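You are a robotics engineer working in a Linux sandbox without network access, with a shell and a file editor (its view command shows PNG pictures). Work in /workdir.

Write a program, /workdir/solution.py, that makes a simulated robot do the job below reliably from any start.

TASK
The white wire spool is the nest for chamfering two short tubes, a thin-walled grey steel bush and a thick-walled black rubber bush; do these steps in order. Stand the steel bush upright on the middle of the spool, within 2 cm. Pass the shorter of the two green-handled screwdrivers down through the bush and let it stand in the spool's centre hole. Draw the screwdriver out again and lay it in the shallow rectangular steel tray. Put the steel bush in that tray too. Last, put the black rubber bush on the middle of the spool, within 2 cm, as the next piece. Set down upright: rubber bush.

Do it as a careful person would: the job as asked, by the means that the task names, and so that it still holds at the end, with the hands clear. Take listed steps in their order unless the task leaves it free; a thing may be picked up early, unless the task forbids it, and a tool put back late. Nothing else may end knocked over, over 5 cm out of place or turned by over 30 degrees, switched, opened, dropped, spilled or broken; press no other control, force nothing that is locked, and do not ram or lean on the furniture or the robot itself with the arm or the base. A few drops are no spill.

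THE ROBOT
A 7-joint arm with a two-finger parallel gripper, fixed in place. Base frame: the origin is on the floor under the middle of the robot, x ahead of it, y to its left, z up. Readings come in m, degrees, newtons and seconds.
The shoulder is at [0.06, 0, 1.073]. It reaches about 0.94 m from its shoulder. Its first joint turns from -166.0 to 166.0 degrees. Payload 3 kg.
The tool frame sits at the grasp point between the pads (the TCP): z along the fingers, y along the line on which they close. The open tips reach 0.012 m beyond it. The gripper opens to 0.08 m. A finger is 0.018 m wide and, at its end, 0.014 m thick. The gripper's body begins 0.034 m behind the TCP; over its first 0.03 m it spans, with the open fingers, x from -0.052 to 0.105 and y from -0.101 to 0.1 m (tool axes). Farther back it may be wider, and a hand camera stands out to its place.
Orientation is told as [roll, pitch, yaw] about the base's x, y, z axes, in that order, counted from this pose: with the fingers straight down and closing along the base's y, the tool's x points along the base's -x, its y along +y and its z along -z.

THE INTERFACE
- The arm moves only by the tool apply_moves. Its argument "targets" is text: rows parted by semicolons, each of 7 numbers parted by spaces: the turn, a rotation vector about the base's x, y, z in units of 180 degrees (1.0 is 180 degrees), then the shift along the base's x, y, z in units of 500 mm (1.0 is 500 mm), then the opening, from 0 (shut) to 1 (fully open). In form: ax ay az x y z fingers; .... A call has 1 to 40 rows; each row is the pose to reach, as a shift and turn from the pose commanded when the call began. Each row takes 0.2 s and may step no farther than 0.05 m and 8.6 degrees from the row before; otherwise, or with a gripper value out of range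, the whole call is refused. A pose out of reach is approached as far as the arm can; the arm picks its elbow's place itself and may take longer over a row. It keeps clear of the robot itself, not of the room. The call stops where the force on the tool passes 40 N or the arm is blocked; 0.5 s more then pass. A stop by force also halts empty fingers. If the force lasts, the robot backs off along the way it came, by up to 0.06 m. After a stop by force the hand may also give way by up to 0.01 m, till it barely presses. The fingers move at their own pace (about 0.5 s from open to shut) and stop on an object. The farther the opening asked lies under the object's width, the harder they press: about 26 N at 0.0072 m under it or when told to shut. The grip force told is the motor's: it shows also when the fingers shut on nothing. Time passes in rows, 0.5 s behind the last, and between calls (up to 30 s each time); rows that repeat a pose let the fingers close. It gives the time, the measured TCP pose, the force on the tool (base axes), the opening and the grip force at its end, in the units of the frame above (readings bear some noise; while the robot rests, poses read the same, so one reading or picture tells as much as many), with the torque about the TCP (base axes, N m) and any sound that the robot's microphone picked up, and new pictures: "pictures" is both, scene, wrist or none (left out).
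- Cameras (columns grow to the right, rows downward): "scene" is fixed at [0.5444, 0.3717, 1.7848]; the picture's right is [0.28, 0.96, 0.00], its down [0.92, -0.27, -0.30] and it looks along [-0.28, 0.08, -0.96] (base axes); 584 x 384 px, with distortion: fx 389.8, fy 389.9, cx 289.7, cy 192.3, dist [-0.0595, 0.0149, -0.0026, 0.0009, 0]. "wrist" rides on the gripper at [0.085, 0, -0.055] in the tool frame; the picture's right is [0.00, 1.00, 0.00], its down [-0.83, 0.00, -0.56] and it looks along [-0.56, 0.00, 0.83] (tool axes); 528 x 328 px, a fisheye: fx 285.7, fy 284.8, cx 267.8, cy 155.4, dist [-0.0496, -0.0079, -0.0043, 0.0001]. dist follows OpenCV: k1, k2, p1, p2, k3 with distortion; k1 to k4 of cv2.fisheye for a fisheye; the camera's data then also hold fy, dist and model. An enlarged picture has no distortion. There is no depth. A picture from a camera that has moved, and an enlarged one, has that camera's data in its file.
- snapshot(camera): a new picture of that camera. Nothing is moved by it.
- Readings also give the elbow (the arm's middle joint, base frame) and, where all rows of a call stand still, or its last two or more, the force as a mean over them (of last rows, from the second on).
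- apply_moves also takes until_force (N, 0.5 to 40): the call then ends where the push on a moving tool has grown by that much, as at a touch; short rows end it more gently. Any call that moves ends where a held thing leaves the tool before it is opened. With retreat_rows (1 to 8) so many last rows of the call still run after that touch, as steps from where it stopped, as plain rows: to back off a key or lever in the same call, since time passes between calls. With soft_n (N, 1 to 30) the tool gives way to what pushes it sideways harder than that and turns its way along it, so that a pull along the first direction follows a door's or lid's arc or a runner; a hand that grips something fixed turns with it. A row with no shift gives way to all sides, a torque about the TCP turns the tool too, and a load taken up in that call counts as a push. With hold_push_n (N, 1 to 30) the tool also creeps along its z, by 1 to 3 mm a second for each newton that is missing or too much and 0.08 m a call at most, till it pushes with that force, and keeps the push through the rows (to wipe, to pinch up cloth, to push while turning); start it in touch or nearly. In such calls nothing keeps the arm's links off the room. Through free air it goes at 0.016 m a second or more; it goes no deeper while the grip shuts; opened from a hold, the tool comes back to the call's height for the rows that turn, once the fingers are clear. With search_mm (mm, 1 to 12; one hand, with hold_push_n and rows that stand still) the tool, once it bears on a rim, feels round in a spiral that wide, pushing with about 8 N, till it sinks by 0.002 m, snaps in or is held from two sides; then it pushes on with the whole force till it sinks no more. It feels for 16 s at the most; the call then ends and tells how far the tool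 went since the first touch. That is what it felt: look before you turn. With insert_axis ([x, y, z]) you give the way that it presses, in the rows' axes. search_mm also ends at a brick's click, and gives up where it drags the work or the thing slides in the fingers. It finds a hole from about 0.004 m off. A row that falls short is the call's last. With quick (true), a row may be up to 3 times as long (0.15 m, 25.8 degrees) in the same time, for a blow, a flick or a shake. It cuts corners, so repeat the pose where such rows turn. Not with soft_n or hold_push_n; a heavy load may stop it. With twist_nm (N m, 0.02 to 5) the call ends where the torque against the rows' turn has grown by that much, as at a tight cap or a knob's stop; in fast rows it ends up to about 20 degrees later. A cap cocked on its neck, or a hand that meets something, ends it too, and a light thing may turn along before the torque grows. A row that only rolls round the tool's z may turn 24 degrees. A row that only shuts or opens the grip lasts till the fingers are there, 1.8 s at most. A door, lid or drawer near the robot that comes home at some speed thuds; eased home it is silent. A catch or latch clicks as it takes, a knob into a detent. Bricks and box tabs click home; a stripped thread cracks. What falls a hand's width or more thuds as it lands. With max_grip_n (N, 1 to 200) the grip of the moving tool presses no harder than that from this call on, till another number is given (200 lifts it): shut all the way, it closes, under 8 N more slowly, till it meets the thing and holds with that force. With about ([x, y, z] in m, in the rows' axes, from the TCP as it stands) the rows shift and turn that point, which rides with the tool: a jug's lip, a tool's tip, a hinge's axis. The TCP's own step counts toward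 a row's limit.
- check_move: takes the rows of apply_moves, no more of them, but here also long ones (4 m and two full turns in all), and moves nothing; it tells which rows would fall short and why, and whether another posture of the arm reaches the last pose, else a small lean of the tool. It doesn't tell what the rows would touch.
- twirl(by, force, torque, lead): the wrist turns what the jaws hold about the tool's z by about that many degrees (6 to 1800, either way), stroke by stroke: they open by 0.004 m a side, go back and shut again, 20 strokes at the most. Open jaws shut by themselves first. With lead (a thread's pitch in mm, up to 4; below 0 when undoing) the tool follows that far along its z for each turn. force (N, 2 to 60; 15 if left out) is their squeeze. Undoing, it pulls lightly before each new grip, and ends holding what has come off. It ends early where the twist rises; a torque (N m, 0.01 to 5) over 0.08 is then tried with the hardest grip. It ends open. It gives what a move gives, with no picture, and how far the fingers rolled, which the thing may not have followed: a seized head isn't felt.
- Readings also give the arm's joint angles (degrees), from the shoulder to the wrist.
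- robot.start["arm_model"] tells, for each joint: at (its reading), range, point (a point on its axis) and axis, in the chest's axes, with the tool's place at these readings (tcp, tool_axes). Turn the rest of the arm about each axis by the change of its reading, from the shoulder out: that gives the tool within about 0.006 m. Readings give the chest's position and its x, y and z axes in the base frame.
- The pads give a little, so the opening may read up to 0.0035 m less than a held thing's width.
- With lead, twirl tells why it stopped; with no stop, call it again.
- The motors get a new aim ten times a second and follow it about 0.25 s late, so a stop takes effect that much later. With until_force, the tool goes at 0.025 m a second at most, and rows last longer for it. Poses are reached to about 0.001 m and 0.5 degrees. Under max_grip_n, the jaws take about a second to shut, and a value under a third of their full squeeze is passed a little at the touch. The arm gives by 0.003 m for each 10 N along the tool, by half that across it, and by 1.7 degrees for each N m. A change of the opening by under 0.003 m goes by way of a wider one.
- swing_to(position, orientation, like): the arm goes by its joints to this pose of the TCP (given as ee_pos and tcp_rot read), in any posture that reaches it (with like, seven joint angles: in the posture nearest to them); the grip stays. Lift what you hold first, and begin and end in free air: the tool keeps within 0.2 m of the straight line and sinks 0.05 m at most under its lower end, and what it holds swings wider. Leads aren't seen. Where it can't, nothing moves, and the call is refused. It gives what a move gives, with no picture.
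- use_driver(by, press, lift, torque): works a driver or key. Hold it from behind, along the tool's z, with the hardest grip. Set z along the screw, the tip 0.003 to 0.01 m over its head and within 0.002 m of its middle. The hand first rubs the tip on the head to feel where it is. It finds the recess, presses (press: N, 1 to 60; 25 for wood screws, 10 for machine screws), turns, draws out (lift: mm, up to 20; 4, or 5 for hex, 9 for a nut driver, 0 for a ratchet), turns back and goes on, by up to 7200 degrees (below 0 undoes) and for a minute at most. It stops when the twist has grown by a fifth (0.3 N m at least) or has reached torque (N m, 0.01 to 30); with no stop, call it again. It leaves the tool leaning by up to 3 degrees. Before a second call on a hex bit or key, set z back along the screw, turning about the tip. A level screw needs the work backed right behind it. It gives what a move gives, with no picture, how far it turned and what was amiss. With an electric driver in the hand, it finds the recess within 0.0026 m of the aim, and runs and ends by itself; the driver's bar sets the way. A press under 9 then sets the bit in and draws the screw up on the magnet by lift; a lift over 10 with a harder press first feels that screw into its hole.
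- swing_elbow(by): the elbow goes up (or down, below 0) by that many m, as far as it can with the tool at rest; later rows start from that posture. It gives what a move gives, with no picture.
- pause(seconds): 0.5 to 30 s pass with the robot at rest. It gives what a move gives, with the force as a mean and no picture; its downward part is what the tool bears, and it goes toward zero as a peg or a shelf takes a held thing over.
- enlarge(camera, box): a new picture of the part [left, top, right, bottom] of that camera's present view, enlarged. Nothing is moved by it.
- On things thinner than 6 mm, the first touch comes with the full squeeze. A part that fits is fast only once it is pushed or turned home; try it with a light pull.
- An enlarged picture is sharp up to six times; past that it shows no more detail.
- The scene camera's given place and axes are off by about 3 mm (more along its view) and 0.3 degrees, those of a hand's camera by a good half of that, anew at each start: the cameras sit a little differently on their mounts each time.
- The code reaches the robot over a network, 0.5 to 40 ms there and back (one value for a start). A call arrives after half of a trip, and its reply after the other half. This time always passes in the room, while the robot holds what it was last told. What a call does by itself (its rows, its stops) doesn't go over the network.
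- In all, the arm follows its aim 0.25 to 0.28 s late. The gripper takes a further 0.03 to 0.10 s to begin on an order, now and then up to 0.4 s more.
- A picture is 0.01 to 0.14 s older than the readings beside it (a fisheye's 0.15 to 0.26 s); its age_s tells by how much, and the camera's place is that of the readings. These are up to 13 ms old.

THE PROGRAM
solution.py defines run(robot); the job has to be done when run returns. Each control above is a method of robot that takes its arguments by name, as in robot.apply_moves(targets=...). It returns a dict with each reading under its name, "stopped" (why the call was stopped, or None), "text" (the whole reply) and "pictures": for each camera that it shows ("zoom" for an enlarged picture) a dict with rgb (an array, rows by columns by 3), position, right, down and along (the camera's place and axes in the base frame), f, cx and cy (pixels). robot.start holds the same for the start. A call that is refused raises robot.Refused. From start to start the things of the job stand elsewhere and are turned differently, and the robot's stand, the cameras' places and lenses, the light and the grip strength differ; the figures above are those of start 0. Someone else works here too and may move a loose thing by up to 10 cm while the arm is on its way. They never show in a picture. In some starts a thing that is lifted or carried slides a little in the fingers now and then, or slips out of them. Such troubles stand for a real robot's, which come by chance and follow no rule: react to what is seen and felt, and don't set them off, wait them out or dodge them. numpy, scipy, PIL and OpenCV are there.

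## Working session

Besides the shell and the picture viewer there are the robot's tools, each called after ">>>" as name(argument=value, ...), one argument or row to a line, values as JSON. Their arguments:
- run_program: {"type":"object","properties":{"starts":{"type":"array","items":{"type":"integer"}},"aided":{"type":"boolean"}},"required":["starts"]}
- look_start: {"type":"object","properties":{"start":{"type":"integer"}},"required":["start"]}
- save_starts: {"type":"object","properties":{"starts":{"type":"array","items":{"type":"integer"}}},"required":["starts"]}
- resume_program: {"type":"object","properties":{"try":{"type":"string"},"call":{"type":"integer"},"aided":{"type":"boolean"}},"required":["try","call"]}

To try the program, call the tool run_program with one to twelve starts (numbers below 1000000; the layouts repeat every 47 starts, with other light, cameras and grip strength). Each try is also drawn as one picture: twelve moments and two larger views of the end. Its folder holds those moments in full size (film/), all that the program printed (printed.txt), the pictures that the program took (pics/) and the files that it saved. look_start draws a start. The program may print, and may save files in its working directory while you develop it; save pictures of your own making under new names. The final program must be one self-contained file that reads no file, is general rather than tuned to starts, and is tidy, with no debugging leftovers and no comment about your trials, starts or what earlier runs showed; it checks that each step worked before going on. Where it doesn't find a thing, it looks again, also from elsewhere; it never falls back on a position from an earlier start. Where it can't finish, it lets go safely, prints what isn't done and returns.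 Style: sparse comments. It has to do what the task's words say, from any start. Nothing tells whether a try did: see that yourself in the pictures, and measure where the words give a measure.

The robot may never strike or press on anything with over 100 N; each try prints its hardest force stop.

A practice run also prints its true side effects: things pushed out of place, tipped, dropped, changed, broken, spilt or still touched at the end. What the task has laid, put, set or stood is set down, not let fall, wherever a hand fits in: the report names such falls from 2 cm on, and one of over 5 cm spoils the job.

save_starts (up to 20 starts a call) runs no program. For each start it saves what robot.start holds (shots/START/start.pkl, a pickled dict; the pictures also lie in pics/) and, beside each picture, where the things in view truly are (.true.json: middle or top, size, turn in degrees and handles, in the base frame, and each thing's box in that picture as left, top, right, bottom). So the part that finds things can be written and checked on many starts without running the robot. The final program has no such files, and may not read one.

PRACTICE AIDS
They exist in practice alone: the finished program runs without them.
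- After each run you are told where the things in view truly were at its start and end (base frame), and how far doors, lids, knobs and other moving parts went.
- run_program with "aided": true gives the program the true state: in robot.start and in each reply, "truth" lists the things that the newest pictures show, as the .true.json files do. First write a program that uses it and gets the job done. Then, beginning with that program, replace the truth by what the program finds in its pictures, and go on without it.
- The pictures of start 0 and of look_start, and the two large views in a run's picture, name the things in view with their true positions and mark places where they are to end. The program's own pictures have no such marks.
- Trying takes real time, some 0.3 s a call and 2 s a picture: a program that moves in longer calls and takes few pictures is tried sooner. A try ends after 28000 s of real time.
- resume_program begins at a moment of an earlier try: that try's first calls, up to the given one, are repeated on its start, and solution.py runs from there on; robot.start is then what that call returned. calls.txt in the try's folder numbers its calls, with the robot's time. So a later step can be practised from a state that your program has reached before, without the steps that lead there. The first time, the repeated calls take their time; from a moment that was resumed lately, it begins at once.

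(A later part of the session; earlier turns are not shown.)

```bash
cd /workdir && cat src/c2_driver.py src/c3_map.py
```

```text
# The handle as a chain of spheres: place along the axis, radius.
HANDLE_KNOTS = np.array([(-0.0175, 0.0055), (-0.0135, 0.0098), (0.0130, 0.0100), (0.0200, 0.0079), (0.0265, 0.0067),
                         (0.0310, 0.0080), (0.0360, 0.0094), (0.0395, 0.0058)])
HANDLE_ALONG = np.linspace(HANDLE_KNOTS[0, 0], HANDLE_KNOTS[-1, 0], 30)
HANDLE_RADII = np.interp(HANDLE_ALONG, *HANDLE_KNOTS.T)
BLADE = 0.011
GREEN = 0.36
STRIP_STEP = 0.0003

Blob = namedtuple('Blob', 'view rays')


def greenness(view):
    smooth = cv2.GaussianBlur(view.rgb, (0, 0), 0.6)
    return smooth @ np.float32([-0.7, 1, -0.3]) / (smooth[..., 1] + 6)


def green_blobs(view, point):
    """Vividly green patches about as far away as the point, each as the rays through its outline."""
    green, size = cv2.resize(greenness(view), None, fx=2, fy=2), view.pixel_size(point)
    level = 0.26 if view.camera == 'scene' else GREEN
    mask = cv2.morphologyEx((green > level).astype(np.uint8), cv2.MORPH_CLOSE, disc(min(14, 2 + 0.008 / size)))
    labels, _ = ndimage.label(mask)
    clear, vivid = cv2.erode(view.clear, disc(1)), green > level + 0.1
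    blobs = []
    for label in np.unique(labels[vivid & (mask > 0)]):
        patch = labels == label
        outline = cv2.findContours(patch.astype(np.uint8), cv2.RETR_EXTERNAL, cv2.CHAIN_APPROX_NONE)[0][0]
        uv = outline[::len(outline) // 120 + 1, 0] / 2 - 0.25
        seen = sample(clear, uv) > 0.99
        if seen.sum() > 30 and len(outline) * size > 0.08 and vivid[patch].mean() > 0.1:
            blobs.append(Blob(view, view.rays(uv[seen])))
    return blobs


def handle_gaps(blob, thing):
    """By how much each ray of the outline misses the handle's surface."""
    offsets = thing.centre + HANDLE_ALONG[:, None] * thing.axis - blob.view.eye
    misses = np.sqrt(np.maximum(np.sum(offsets ** 2, 1) - (blob.rays @ offsets.T) ** 2, 0))
    return (misses - HANDLE_RADII).min(1)


def shaft_shows(view, thing):
    """How well edges run along the two sides of the screwdriver's shaft."""
    along = thing.centre + np.linspace(COLLAR + 0.005, TIP - BLADE, 20)[:, None] * thing.axis
    side = unit(np.cross(thing.axis, thing.centre - view.eye))
    half = max(0.002, 1.1 * view.pixel_size(thing.centre))
    lines = [np.vstack([along + (shift + k) * side for k in (half, -half)]) for shift in np.linspace(-0.003, 0.003, 13)]
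    return view.fit(np.array(lines), 0.002 * thing.axis, 0.7)[0].max()


def fit_handle(blobs, model, start, slack=np.inf):
    """The pose `model(x)` that best explains the blobs, with x held near `start` by `slack`, and its score."""
    def gaps(x):
        return np.concatenate([handle_gaps(blob, model(start + x)) for blob in blobs]) / tolerance

    def residuals(x):
        misfit = gaps(x)
        return np.r_[misfit / (1 + misfit ** 2) ** 0.3, x / slack]

    tolerance = 0.0007 + 0.25 * blobs[0].view.pixel_size(model(start).centre)
    x = optimize.least_squares(residuals, 0 * start, x_scale='jac', max_nfev=30).x
    misfit = gaps(x) - np.clip(np.median(gaps(x)), -0.7, 0.9)
    thing, score = model(start + x), np.mean(1 / (1 + (misfit / 1.5) ** 2))
    for blob in blobs:
        sights = unit(thing.centre + HANDLE_ALONG[:, None] * thing.axis - blob.view.eye)
        reached = np.arccos(np.minimum(1, (blob.rays @ sights.T).max(0))) * np.linalg.norm(thing.centre - blob.view.eye)
        score -= 0.5 * np.mean((reached > 0.014) & blob.view.sees(blob.view.eye + sights)) / len(blobs)
    return score + 0.1 * np.mean([shaft_shows(blob.view, thing) for blob in blobs]), thing


def blob_points(blob, z):
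    return blob.view.eye + blob.rays * (z - blob.view.eye[2]) / np.minimum(blob.rays[:, 2:], -1e-3)


def lying_driver(blob, floor):
    def model(x):
        return Thing(at_height(x, floor + GRIP_RADIUS), heading(100 * x[2]))

    points = blob_points(blob, floor + GRIP_RADIUS)
    middle = points.mean(0)
    way = bearing(np.linalg.svd(points - middle, full_matrices=False)[2][0])
    starts = [np.r_[(middle - 0.011 * heading(angle))[:2], angle / 100] for angle in (way, way + 180)]
    return max((fit_handle([blob], model, start) for start in starts), key=lambda fit: fit[0])


def standing_driver(blob, spool):
    def model(x):
        tip = at_height(x, BENCH)
        axis = unit(tip - at_height(x[2:], SPOOL_TOP))
        return Thing(tip - TIP * axis, axis)

    return fit_handle([blob], model, np.tile(spool.centre[:2], 2), 0.002)


def leaning_driver(blobs):
    """The screwdriver in any pose, from its blobs in two views."""
    def model(x):
        return Thing(x[:3], unit(x[3:]))

    across = [np.eye(3) - np.outer(*[unit(blob.rays.mean(0))] * 2) for blob in blobs]
    middle = np.linalg.lstsq(sum(across), sum(a @ blob.view.eye for a, blob in zip(across, blobs)), rcond=None)[0]
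    axes = [UP, -UP, *heading(np.arange(0, 360, 60))]
    return max((fit_handle(blobs, model, np.r_[middle - 0.011 * axis, axis], 1.0) for axis in axes), key=lambda fit: fit[0])


def collar_place(view, thing):
    """How far along the screwdriver's axis the green of its handle is seen to end; None where too little shows."""
    along, across = np.arange(-0.05, 0.08, STRIP_STEP), np.arange(-0.015, 0.015, STRIP_STEP)
    side = unit(np.cross(thing.axis, thing.centre - view.eye))
    uv = view.project(thing.centre + along[:, None, None] * thing.axis + across[:, None] * side)
    green = sample(greenness(view), uv) > GREEN
    widths = STRIP_STEP * np.sum((green.cumsum(1) > 0) & (green[:, ::-1].cumsum(1)[:, ::-1] > 0), 1)
    middle = np.argmax(ndimage.uniform_filter1d(widths, 80))
    end = middle + np.argmax(np.cumsum(np.clip((widths[middle:] - 0.006) / 0.004, -1, 1)))
    return along[end] if widths.sum() * STRIP_STEP > 0.0003 and view.frames(uv[end, len(across) // 2], 3) else None


def thing_hull(name, thing, margin):
    """Points whose convex hull holds the thing, grown by the margin."""
    if name == 'spool':
        return np.vstack([at_height(thing.centre, z) + circle(SPOOL_RADIUS + margin, 16)[0] for z in (BENCH, SPOOL_TOP)])
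    if name == 'tray':
        corners = np.array([[1, 1], [1, -1], [-1, 1], [-1, -1]]) * (TRAY_HALF + margin)
        return np.vstack([at_height(thing.centre, z) + corners @ [thing.axis, np.cross(UP, thing.axis)]
                          for z in (BENCH, TRAY_RIM)])
    return np.vstack([centre + (radius + margin) * BALL for centre, radius in zip(*body_spheres(name, thing))])


class BenchMap:
    """Where the bench is bare, and where other things lie or stand on it, from scene pictures."""

    def __init__(self, edge):
        self.edge, self.middle, self.half, self.cell = edge, edge.centre + 0.3 * edge.axis, 0.9, 0.005
        self.known = self.used = False

    def add(self, view, things):
        """Fill in what was hidden so far; tell how much of the bench the robot still hides."""
        top = TopView(view, self.middle, self.half, self.cell)
        in_frame = view.frames(view.project(top.points), 4)
        on_bench = self.inward(top.points) > 0.02
        shown = on_bench & view.sees(top.points)
        for name, thing in things.items():
            view.cover(thing_hull(name, thing, 0.018))
        free = on_bench & view.sees(top.points)
        shade = top.log.mean(2)
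        bare = np.quantile(shade[free], 0.7)
        for _ in range(2):
            weight = (free & (shade > bare - 0.3)).astype(np.float32)
            total, share = (cv2.GaussianBlur(a, (0, 0), 0.1 / self.cell) for a in (shade * weight, weight))
            bare = total / (share + 1e-6)
        rough = cv2.morphologyEx(cv2.medianBlur(top.log, 3), cv2.MORPH_GRADIENT, disc(1)).max(2)
        used = cv2.morphologyEx((free & ((shade < bare - 0.6) | (rough > 0.15))).astype(np.uint8), cv2.MORPH_CLOSE, disc(4))
        beyond = on_bench & ~in_frame
        self.used = np.where(self.known, self.used, ndimage.binary_fill_holes(used | beyond) & (free | beyond))
        self.known = self.known | shown
        tall = cv2.morphologyEx(self.used.astype(np.uint8), cv2.MORPH_OPEN, disc(0.03 / self.cell)) > 0
        self.to_tall, self.to_used = (
            self.cell * (ndimage.distance_transform_edt(~mask) - ndimage.distance_transform_edt(mask)).astype(np.float32)
            for mask in (tall, self.used))
        return np.sum(on_bench & in_frame & ~self.known) * self.cell ** 2

    def inward(self, points):
        return (points - self.edge.centre) @ self.edge.axis

    def read(self, grid, points):
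        return sample(grid, ((points - self.middle + self.half)[..., :2] / self.cell).clip(0, len(grid) - 1))


class Eyes:
    """Keeps track of where the things are, with the scene camera and the hand camera."""

    def __init__(self, robot, arm):
        self.robot, self.arm = robot, arm
        self.things, self.glimpse = {}, None
        self.mount_error, self.strands = np.zeros(3), NO_POINTS
        self.map = BenchMap(find_bench_edge(self.masked('scene', robot.start['pictures']['scene']), arm.kinematics.shoulder))

    def masked(self, camera, picture):
        arm, view = self.arm, View(camera, picture)
        fingers = finger_points(arm.width)
        if camera == 'scene':
            view.cover_spheres(*arm.spheres())
            parts = [1.1 * np.vstack([HAND_POINTS, fingers])]
        else:
            view.eye -= arm.pose.R @ self.mount_error
            parts = [(fingers[fingers[:, 1] * side > 0, None] + 0.0015 * BALL).reshape(-1, 3) for side in (1, -1)]
            parts += [box_points((-0.02, 0.023), (y, y + 0.02), (-0.032, -0.05), 0.05) for y in np.arange(-0.11, 0.11, 0.02)]
        for part in parts:
            view.cover(arm.pose.p + part @ arm.pose.R.T)
        if arm.held:
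            centres, radii = body_spheres(arm.held, to_room(arm.pose, arm.in_hand))
            view.cover_spheres(centres, radii + 0.003)
        return view

    def shoot(self, camera='wrist'):
        return self.masked(camera, self.robot.snapshot(camera=camera)['pictures'][camera])

    def closer(self, view, point):
        """An enlarged picture of the point's surroundings, where the view is too coarse for a bush."""
        if view.pixel_size(point) < 0.0005:
            return view
        size = np.array(view.shade.shape[::-1])
        half = max(0.055 / view.pixel_size(point), size[0] / 12)
        corner = np.clip(view.project(point) - half, 0, size - 2 * half - 1)
        box = [int(value) for value in (*corner, *corner + 2 * half)]
        return self.masked(view.camera, self.robot.enlarge(camera=view.camera, box=box)['pictures']['zoom'])

    def in_range(self, points):
        return (self.map.inward(points) > -0.008) & (level_distance(points, self.arm.kinematics.shoulder) < REACH)

    def bushes(self, view, centre, half, expected=False):
        """The bushes that show near the centre, likeliest first: name and pose."""
        spool = self.things.get('spool')

        def on_bench(points):
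            allowed = self.in_range(points)
            if np.any(self.map.known):
                allowed &= self.map.read(self.map.to_tall, points) > -0.01
            if spool:
                sights = (view.eye - points) / (view.eye[2] - points[..., 2:])
                allowed &= level_distance(points + sights * (SPOOL_TOP - points[..., 2:]), spool.centre) > SPOOL_RADIUS - 0.005
                allowed &= level_distance(points, spool.centre) > SPOOL_RADIUS - 0.01
            return allowed

        spots = bush_spots(view, centre, half, BENCH, 4 + int(10 * half), on_bench)
        if spool and level_distance(centre, spool.centre) < half + SPOOL_RADIUS:
            spots += bush_spots(view, spool.centre, SPOOL_RADIUS, SPOOL_TOP, 1, lambda points: True)
        trials = [(centre, floor_under(self.things, centre), 0.27)] if expected else []
        trials += [(point, floor if floor == SPOOL_TOP else min(floor_under(self.things, point), TRAY_FLOOR), 0.33)
                   for value, point, floor in sorted(spots, key=lambda spot: -spot[0]) if value > 0.3]
        for point, floor, least in trials:
            close = self.closer(view, point)
            score, name, thing = best_bush(close, point, floor)
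            if score > least:
                yield name, Thing(thing.centre, self.top_end(name, thing, close))

    def top_end(self, name, thing, view):
        """The way the bush's top points: as its wall shows, else as before, or the way it has toppled."""
        toward = thing.axis * np.sign(thing.axis @ (view.eye - thing.centre))
        shown = top_shows(view, thing.centre, toward) if name == 'steel' and view.camera == 'wrist' else 0
        if abs(shown) > 0.3:
            return toward * np.sign(shown)
        centre, axis = self.things.get(name, thing)
        likely = axis + 0.4 * UP + 0.4 * axis[2] * unit((thing.centre - centre) * [1, 1, 0])
        return toward * (1 if toward @ likely >= 0 else -1)

    def propped(self, driver):
        """Whether the screwdriver, lying flat like this, would run into another thing."""
        centres, radii = body_spheres('driver', driver)
        on_spool = level_distance(centres, self.things['spool'].centre) < SPOOL_RADIUS + radii - 0.003
        on_rim = np.abs(tray_distance(self.things['tray'], centres) + 0.002) < radii
        on_bush = [level_distance(centres, self.things[name].centre) < 0.01 + radii for name in BUSHES if name in self.things]
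        return np.any([on_spool, on_rim, *on_bush]) or self.map.read(self.map.to_tall, centres).min() < 0

    def driver(self, view, centre, half):
        fits = []
        for blob in green_blobs(view, centre):
            point = blob_points(blob, BENCH + GRIP_RADIUS).mean(0)
            flat = lying_driver(blob, min(floor_under(self.things, point), TRAY_FLOOR))
            fits.append((*flat, blob, view.camera == 'scene' or not self.propped(flat[1])))
            if 'spool' in self.things:
                fits.append((*standing_driver(blob, self.things['spool']), blob, True))
        fits = [fit for fit in fits if fit[0] > 0.15 and self.in_range(fit[1].centre) and level_distance(fit[1].centre, centre) < half]
        if not fits:
            return None
        score, thing, blob, settled = max(fits, key=lambda fit: fit[0])
        if view.camera == 'scene':
            return thing
        if settled and score > (0.65 if upright(thing) else 0.78):
            self.glimpse = None
            return thing
        if self.glimpse and unit(self.glimpse.rays.mean(0)) @ unit(blob.rays.mean(0)) < 0.94:
            score, leaning = leaning_driver([blob, self.glimpse])
            if score > 0.68:
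                return leaning
        self.glimpse = blob
        self.things['driver'] = thing
        return None

    def find(self, name, view, centre, half):
        """Look for the thing within `half` of the centre, and note where it is."""
        if name in BUSHES:
            expected = name in self.things and level_distance(self.things[name].centre, centre) < 0.001
            thing = next((bush for kind, bush in self.bushes(view, centre, half, expected) if kind == name), None)
        elif name == 'driver':
            thing = self.driver(view, centre, half)
        else:
            fits = (find_spool if name == 'spool' else find_tray)(view, centre, half)
            least = 0.52 if name == 'tray' else 0.62 if view.camera == 'scene' else 0.33
            thing = next((fit for score, fit in fits if score > least and self.map.inward(fit.centre) > 0
                          and level_distance(fit.centre, centre) < half), None)
        if thing is None:
            return False
        if name in ('spool', 'tray') and name in self.things:
            for other in ('steel', 'rubber', 'driver'):
                if other in self.things and floor_under({name: self.things[name]}, self.things[other].centre) > BENCH:
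                    centre, axis = self.things[other]
                    self.things[other] = Thing(centre + thing.centre - self.things[name].centre, axis)
        self.things[name] = thing
        return True

    def survey(self, view, names):
        """Look for the things all over the bench; tell which were not found."""
        missing = [name for name in names if name not in BUSHES and not self.find(name, view, self.map.middle, 0.7)]
        bushes = [name for name in names if name in BUSHES]
        for name, thing in self.bushes(view, self.map.middle, 0.7) if bushes else ():
            if name in bushes:
                bushes.remove(name)
                self.things[name] = thing
            if not bushes:
                break
        return missing + bushes

    def still_there(self, name, view):
        centre, axis = self.things[name]
        if name == 'spool':
            return self.find(name, view, centre, 0.015)
        x = np.array([*centre[:2], bearing(axis)]) + box_points((-0.004, 0.004), (-0.004, 0.004), (-1, 1), 0.006)
        return tray_fit(view, x, 0.005, 0.2).max() > 0.35

    def note_wire(self, name, view):
        """Note where the spool's loose wire runs near the thing."""
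        thing, self.strands = self.things[name], NO_POINTS
        if level_distance(thing.centre, self.things['spool'].centre) > WIRE_REACH or name == 'driver' and upright(thing):
            return
        if name in BUSHES:
            grown = BUSHES[name]._replace(outer=BUSHES[name].outer + 0.003, height=BUSHES[name].height + 0.004)
            view.cover(bush_outline(grown, thing.centre[None], thing.axis[None], view.eye)[0][0][0])
        centres, radii = body_spheres('driver', self.things['driver'])
        view.cover_spheres(centres, radii + 0.003)
        self.strands = find_strands(view, thing.centre)

    def learn_mount(self, sightings):
        """From sightings (centre, view, tool axes) of the spool, work out the hand camera's offset on its mount."""
        A, b = [0.25 * np.eye(5)[2:]], [np.zeros(3)]
        for centre, view, R in sightings:
            slope = (view.eye - centre)[:2] / (centre - view.eye)[2]
            A += [np.c_[np.eye(2), np.c_[np.eye(2), slope] @ R], 0.5 * np.r_[0, 0, R[2]][None]]
            b += [centre[:2], [0.5 * (spool_height(view, centre) - SPOOL_TOP)]]
        A, b = np.vstack(A), np.concatenate(b)
        x = np.linalg.lstsq(A, b, rcond=None)[0]
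        if np.abs(A @ x - b).max() > 0.0018:
            return None
        self.mount_error += x[2:]
        return x[:2]

    def collar(self, view):
        return collar_place(view, to_room(self.arm.pose, self.arm.in_hand))

    def check_grip(self, view):
        """Keep up with a held screwdriver that has slid along its axis."""
        centre, axis = self.arm.in_hand
        collar = self.collar(view) if self.arm.held == 'driver' and axis[0] > 0 and axis[2] > -0.1 else None
        if collar is not None and abs(collar - COLLAR) > 0.002:
            self.arm.in_hand = Thing(centre + (collar - COLLAR) * axis, axis)
```

```bash
cd /workdir && sed -n 1,340p src/d_job.py
```

```text
CLUTTER_TOP, TRAVEL_HEIGHT, SWING_HEIGHT = BENCH + 0.16, SPOOL_TOP + 0.015, BENCH + 0.30
WORST_COST, MOST_SETTLING = 14.0, 26
# Degrees by which the screwdriver is taken to have sagged in the fingers, attempt by attempt.
SAG_GUESSES = (0, 6, 12)


def stacked(poses):
    return np.array([pose.p for pose in poses]), np.array([pose.R for pose in poses])


def nearest(poses, pose):
    return min(poses, key=lambda other: np.linalg.norm(other.p - pose.p) + 0.1 * np.linalg.norm(other.R - pose.R))


class Planner:
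    """Picks hand poses that are in reach and clear of things, and takes the arm to them."""

    def __init__(self, arm, eyes):
        self.arm, self.eyes, self.things, self.map = arm, eyes, eyes.things, eyes.map

    def solids(self, points, skip=None):
        """For each thing on the bench: its name, the points' level distance from it, and its top."""
        for name, thing in self.things.items():
            if name in (skip, self.arm.held):
                continue
            if name == 'spool':
                yield name, level_distance(points, thing.centre) - SPOOL_RADIUS, SPOOL_TOP
            elif name == 'tray':
                yield name, np.abs(tray_distance(thing, points) + 0.004) - 0.004, TRAY_RIM
            elif name == 'driver':
                centres, radii = body_spheres(name, thing)
                gaps = level_distance(points[..., None, :], centres[::2]) - radii[::2]
                yield name, gaps.min(-1), (centres[:, 2] + radii).max()
            else:
                tube = BUSHES[name]
                yield name, level_distance(points, thing.centre) - tube.outer - 0.002, thing.centre[2] + tube.outer
        yield 'clutter', self.map.read(self.map.to_tall, points), CLUTTER_TOP

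    def gaps(self, poses, shape, skip=None):
        """For each thing, how near the shape comes to it at each pose of the hand."""
        p, R = stacked(poses)
        points = p[:, None] + shape @ R.transpose(0, 2, 1)
        for name, distance, top in self.solids(points, skip):
            above = points[..., 2] - top
            yield name, np.where((distance > 0) & (above > 0), np.hypot(distance, above), np.maximum(distance, above)).min(1)

    def crowding(self, poses, name, width):
        """Cost of the hand's nearness to things while it takes or leaves the named one."""
        p, R = stacked(poses)
        cost = 1000 * np.maximum(0, BENCH + 0.008 - p[:, 2] - (R[:, 2] @ HAND_POINTS.T).min(1))
        for shape, near in ((finger_points(width), 0.012), (HAND_POINTS, 0.03)):
            for other, gap in self.gaps(poses, shape, name):
                cost += 1.5 * np.clip(1 - gap / near, 0, 1.3) ** 2
                cost += np.minimum(4, 100 * np.maximum(0, -gap)) if other == 'clutter' else 2500 * np.maximum(0, 0.001 - gap)
        return cost

    def snagging(self, poses, name):
        """Cost of the fingers' closing on the loose wire as they take the thing."""
        p, R = stacked(poses)
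        closing = unit(R[:, :, 1] * [1, 1, 0])
        x, y = (np.abs(way @ self.eyes.strands.T - np.sum(way * p, 1)[:, None]) for way in (np.cross(UP, closing), closing))
        half = OPEN_WIDTH[name] / 2
        depth = np.minimum((0.02 - x) / 0.01, np.minimum(y - half + 0.014, half + 0.01 - y) / 0.005)
        return 7 * np.minimum(1, depth.max(1, initial=0))

    def hindrance(self, poses, name):
        return self.crowding(poses, name, OPEN_WIDTH[name]) + self.snagging(poses, name)

    def rate(self, poses, name, width=None):
        joints, cost = self.arm.kinematics.solve(poses + [raised(pose, 0.09) for pose in poses])
        n = len(poses)
        return joints[:n], np.maximum(cost[:n], cost[n:]) + self.crowding(poses, name, OPEN_WIDTH[name] if width is None else width)

    def best_drag(self, name, grasps):
        """The slide over its floor after which the thing is easiest to take, and the cost of both."""
        thing = self.things[name]
        shifts = np.vstack([length * heading(np.arange(0, 360, 20)) for length in (0.03, 0.06, 0.09)])
        centres, radii = body_spheres(name, thing)
        ways = centres + shifts[:, None, None] * np.linspace(0, 1, 7)[:, None, None]
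        cost = 15 * np.linalg.norm(shifts, axis=1)
        for distance in [self.map.inward(ways) - 0.03] + [distance for _, distance, _ in self.solids(ways, name)]:
            room = (distance - radii).min(2)
            cost += 1000 * np.maximum(0, np.minimum(room[:, :1], 0.005) - room).max(1)
        if not upright(thing):
            cost += (1 if name == 'driver' else 4) * np.linalg.norm(np.cross(unit(shifts), thing.axis), axis=1)
        for i, shift in enumerate(shifts):
            cost[i] += self.hindrance([shifted(pose, shift) for pose in grasps], name).min() if cost[i] < 8 else np.inf
        return shifts[np.argmin(cost)], cost.min()

    def ranked(self, joints, cost):
        order = np.argsort(cost + 0.25 * np.abs(joints - self.arm.joints).sum(1))
        order = [i for i in order if cost[i] < WORST_COST]
        if not order:
            raise Setback('no hand pose is both in reach and clear')
        return order

    def hand_shape(self):
        arm = self.arm
        load = [thing_hull(arm.held, arm.in_hand, 0.0)[::3]] if arm.held else []
        return np.vstack([HAND_POINTS, finger_points(max(arm.width, arm.opening)), *load])

    def route(self, goal, joints):
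        """Poses along a straight way in joint space, raised until the hand and its load clear everything."""
        arm = self.arm
        start = arm.aim
        n = int(max(np.degrees(np.abs(joints - arm.joints).max()) / 4, np.linalg.norm(goal.p - start.p) / 0.022)) + 2
        if n <= 8:
            p, R = stacked([start] + between(start, goal, 0.02, 4))
        else:
            p, R = arm.kinematics.forward(np.linspace(arm.joints, joints, n))[:2]
            p += np.linspace(start.p - p[0], goal.p - p[-1], n)
            R[0], R[-1] = start.R, goal.R
        steps = np.arange(len(p))
        if arm.held:
            inward = np.clip(0.09 - self.map.inward(p), 0, 0.02 * np.minimum(steps, steps[::-1]))
            p += inward[:, None] * self.map.edge.axis
        offsets = self.hand_shape() @ R.transpose(0, 2, 1)
        tops = np.full(offsets.shape[:2], TRAVEL_HEIGHT if level_distance(p, start.p).max() > 0.03 else BENCH + 0.015)
        for _, distance, top in self.solids(p[:, None] + offsets):
            tops = np.where(distance < 0.025, np.maximum(tops, top + 0.018), tops)
        needed = (tops - offsets[..., 2]).max(1)
        heights = (needed - 0.012 * np.maximum(0, np.abs(steps - steps[:, None]) - 1)).max(1)
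        p[:, 2] = np.maximum(heights, np.linspace(start.p[2], goal.p[2], len(p)))
        corners = [start, *map(Pose, p, R), goal]
        return [pose for a, b in zip(corners, corners[1:]) if not (np.allclose(a.p, b.p) and np.allclose(a.R, b.R))
                for pose in between(a, b, 0.035)] or [goal]

    def reach(self, poses, joints, order, above=0.0):
        """Bring the hand `above` the first pose that the arm can get to, and return that pose."""
        arm = self.arm
        for i in order[:10]:
            goal = raised(poses[i], above)
            way = self.route(goal, joints[i])
            if arm.can_follow(way + between(goal, poses[i])):
                arm.go(way)
                return poses[i]
        arm.follow(between(arm.aim, Pose(at_height(arm.aim.p, max(arm.aim.p[2], SWING_HEIGHT)), arm.aim.R)))
        for i in order[:10]:
            goal = raised(poses[i], above)
            high = Pose(at_height(goal.p, max(goal.p[2], SWING_HEIGHT)), goal.R)
            if arm.swing(high, joints[i]) and arm.can_follow(between(high, poses[i])):
                arm.move(goal)
                return poses[i]
        raise Setback('the arm found no way there')

    def face(self, name, target, distance, near=None, dislike=None):
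        """Point the hand camera at the target, in a posture close to `near`; `dislike` rates sights and tool axes."""
        arm, poses, sights = self.arm, [], []
        for side in (-0.45, 0.45) if arm.held == 'driver' and name != 'tray' else (0,):
            ray = unit(CAMERA_ALONG + [0, side, 0] - 0.1 * CAMERA_DOWN)
            for R in (hand_axes(azimuth, tilt) for tilt in (0, 12, 24, 35, 45) for azimuth in range(0, 360, 15)):
                poses.append(Pose(target - R @ (CAMERA_PLACE + distance * ray), R))
                sights.append(R @ ray)
        sights = np.array(sights)
        joints, cost = arm.kinematics.solve(poses)
        cost = 0.5 * cost + np.abs(joints - (arm.joints if near is None else near)).sum(1)
        for other, gap in self.gaps(poses, self.hand_shape()):
            cost += np.maximum(0, 0.025 - gap) * (150 if other == 'clutter' else 1500)
        if target[2] < SPOOL_TOP and 'spool' in self.things:
            passing = target + sights * (SPOOL_TOP - target[2]) / sights[:, 2:]
            cost += 150 * np.maximum(0, SPOOL_RADIUS + 0.025 - level_distance(passing, self.things['spool'].centre))
        if arm.held:
            cost += 40 * np.maximum(0, 0.06 - self.map.inward(stacked(poses)[0]))
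        if dislike:
            cost += dislike(sights, stacked(poses)[1])
        self.reach(poses, joints, [i for i in np.argsort(cost) if np.isfinite(cost[i])])

    def park(self, side):
        """Draw the hand back from over the bench, to one side."""
        arm = self.arm
        azimuth = bearing(self.map.edge.axis) + side * 55
        poses = [Pose(arm.kinematics.shoulder + 0.34 * heading(azimuth) + 0.03 * UP, hand_axes(azimuth + turn, 0))
                 for turn in range(0, 360, 45)]
        joints, cost = arm.kinematics.solve(poses)
        self.reach(poses, joints, self.ranked(joints, cost))


def other_sight(sight):
    return lambda sights, axes: 60 * np.maximum(0, sights @ sight - 0.86)


def other_side(earlier):
    return lambda sights, axes: sum(15 * np.maximum(0, axes[:, :, 1] @ R[:, 1] + 0.1) for R in earlier)


def from_above(sights, axes):
    return 200 * (1 + sights[:, 2])


def finger_reach(R, width):
    """How far the fingers' lowest corner lies under the TCP."""
    return -(finger_points(width) @ R[2]).min()


def standing_tilt(axis):
    """The hand's tilt at which an axis in the hand points straight up."""
    return np.degrees(np.arctan2(axis[0], -axis[2]))


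def lying_tilt(axis):
    return standing_tilt(axis) % 180 - 90


def tilt_range(floor):
    return (-68, 68) if floor == SPOOL_TOP else (-25, 45)


def can_stand(name, in_hand, floor):
    low, high = tilt_range(floor)
    return name in BUSHES and low - MOST_SETTLING < standing_tilt(in_hand.axis) < high + MOST_SETTLING


def settling_cost(name, axis):
    """Cost of letting a thing go with its axis like this; a bush is laid on its side only to be turned over."""
    pitch = np.degrees(np.arctan2(axis[2], np.hypot(*axis[:2])))
    if name == 'driver':
        return 0.25 * min(abs(pitch), 90 + pitch)
    if pitch > 90 - MOST_SETTLING:
        return 0.1 * (90 - pitch)
    return 4 + 0.1 * abs(pitch) if abs(pitch) < MOST_SETTLING else np.inf


def resting_pose(name, in_hand, spot, floor, azimuth):
    """The hand's pose as the held thing, standing or lying as the grip allows, meets the floor with its middle at the spot."""
    tilt = (standing_tilt if can_stand(name, in_hand, floor) else lying_tilt)(in_hand.axis)
    R = hand_axes(azimuth, np.clip(tilt, *tilt_range(floor)))
    axis = R @ in_hand.axis
    if name == 'driver':
        spot, sink = spot - axis * (BUTT + TIP) / 2, GRIP_RADIUS
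    else:
        sink = abs(axis[2]) * BUSHES[name].height / 2 + np.hypot(*axis[:2]) * BUSHES[name].outer
    return Pose(at_height(spot, floor + sink) - R @ in_hand.centre, R)


def grasps(name, thing, floor):
    """Ways to take the thing, in groups that leave it sitting alike in the hand, each with its own cost."""
    width = OPEN_WIDTH[name]
    if name in BUSHES and upright(thing):
        for tilt in (0, 12, 24, 35, 45, -15, -25):
            axes = [hand_axes(azimuth, tilt) for azimuth in range(0, 360, 15)]
            z = floor + finger_reach(axes[0], width) + (0.005 if name == 'rubber' else 0.003)
            yield [Pose(at_height(thing.centre, z), R) for R in axes], np.full(len(axes), abs(tilt) / 60)
        return
    radius = GRIP_RADIUS if name == 'driver' else BUSHES[name].outer
    leans = np.array([0, 20, 25, 30, 35, 40, 45, -20, -45] if name == 'driver' else [0, 35, 45, -25])
    level = unit(np.cross(thing.axis, UP + 1e-4))
    sides = [np.cos(turn) * level + np.sin(turn) * np.cross(thing.axis, level) for turn in np.radians(range(0, 360, 10))]
    for lean in np.radians([*leans, *leans + 180]):
        poses, bias = [], []
        for y in sides:
            normal = np.cross(thing.axis, y)
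            R = np.column_stack([np.cos(lean) * thing.axis - np.sin(lean) * normal, y,
                                 np.sin(lean) * thing.axis + np.cos(lean) * normal])
            if abs(y[2]) < 0.2 and R[2, 2] < -0.38:
                ahead = normal * np.sign(np.cos(lean))
                p = thing.centre - ahead * max(0, 0.012 * abs(np.cos(lean)) + 0.009 * abs(np.sin(lean)) + 0.0025 - radius)
                poses.append(Pose(at_height(p, max(p[2], floor + finger_reach(R, width) + 0.002)), R))
                bias.append(max(0, 22 * abs(y[2]) - 0.8) * (0.3 if upright(thing) else 1))
        if poses:
            yield poses, np.array(bias)


class Job:
    """Works out from what it sees which step is due, and does it."""

    def __init__(self, robot):
        self.arm = Arm(robot)
        self.eyes = Eyes(robot, self.arm)
        self.plan = Planner(self.arm, self.eyes)
        self.things = self.eyes.things
        self.set_down, self.fresh = set(), set()
        self.driver_stood = False
        self.failures = self.detours = self.drags = 0

    # Finding things

    def search(self, names):
        """Look all over the bench: with the scene camera while the arm keeps aside, then with the hand camera."""
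        eyes, plan = self.eyes, self.plan
        first = np.sign(np.cross(eyes.map.edge.axis, self.arm.pose.p - self.arm.kinematics.shoulder)[2]) or 1
        for side in (first, -first):
            plan.park(side)
            view = eyes.shoot('scene')
            names = eyes.survey(view, names)
            eyes.map.add(view, self.things)
            if not names:
                return
        along = np.cross(UP, eyes.map.edge.axis)
        for u, v in ((0.4, 0.1), (0.13, 0.1), (-0.13, 0.1), (-0.4, 0.1), (-0.25, 0.33), (0, 0.35), (0.25, 0.33)):
            target = eyes.map.edge.centre + u * along + v * eyes.map.edge.axis
            plan.face(None, target, 0.32)
            view = eyes.shoot()
            names = [name for name in names if not eyes.find(name, view, target, 0.22)]
            if not names:
                return
        raise Lost(' and '.join(f'the {NAMES[name]}' for name in names) + ' could not be found')

    def survey(self):
        eyes = self.eyes
        view = eyes.masked('scene', eyes.robot.start['pictures']['scene'])
        missing = eyes.survey(view, list(NAMES))
        if eyes.map.add(view, self.things) > 0.004 or missing:
            self.search(missing)

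    def look(self, name, near=None, dislike=None):
        """Find the thing afresh with the hand camera, from elsewhere too if need be; return the view that shows it."""
        eyes, misses = self.eyes, 0
        for _ in range(12):
            target = self.things[name].centre
            self.plan.face(name, target, 0.30 if name == 'tray' or misses % 3 == 2 else 0.19, near, dislike)
            view = eyes.shoot()
            on_spool = name != 'spool' and level_distance(target, self.things['spool'].centre) < SPOOL_RADIUS
            if on_spool and eyes.find('spool', view, target, 0.15):
                self.fresh.add('spool')
            if eyes.find(name, view, self.things[name].centre, 0.3 if misses % 3 == 2 else 0.16):
                if level_distance(self.things[name].centre, target) < 0.035:
                    self.fresh.add(name)
                    return view
                dislike = None
                continue
            dislike, near, misses = other_sight(unit(target - view.eye)), None, misses + 1
            if misses % 3 == 0:
                if self.arm.held:
                    self.put(self.on_bench, None)
                self.search([name])
        raise Lost(f'the {NAMES[name]} could not be made out')

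    def gauge(self):
        """Look at the spool from three sides, to learn how the hand camera sits."""
        for _ in range(2):
            sightings = []
            for _ in range(3):
                view = self.look('spool', dislike=other_side([R for _, _, R in sightings]))
                sightings.append((self.things['spool'].centre, view, self.arm.pose.R))
            centre = self.eyes.learn_mount(sightings)
            if centre is not None:
                self.things['spool'] = Thing(at_height(centre, SPOOL_TOP), UP)
                return
```

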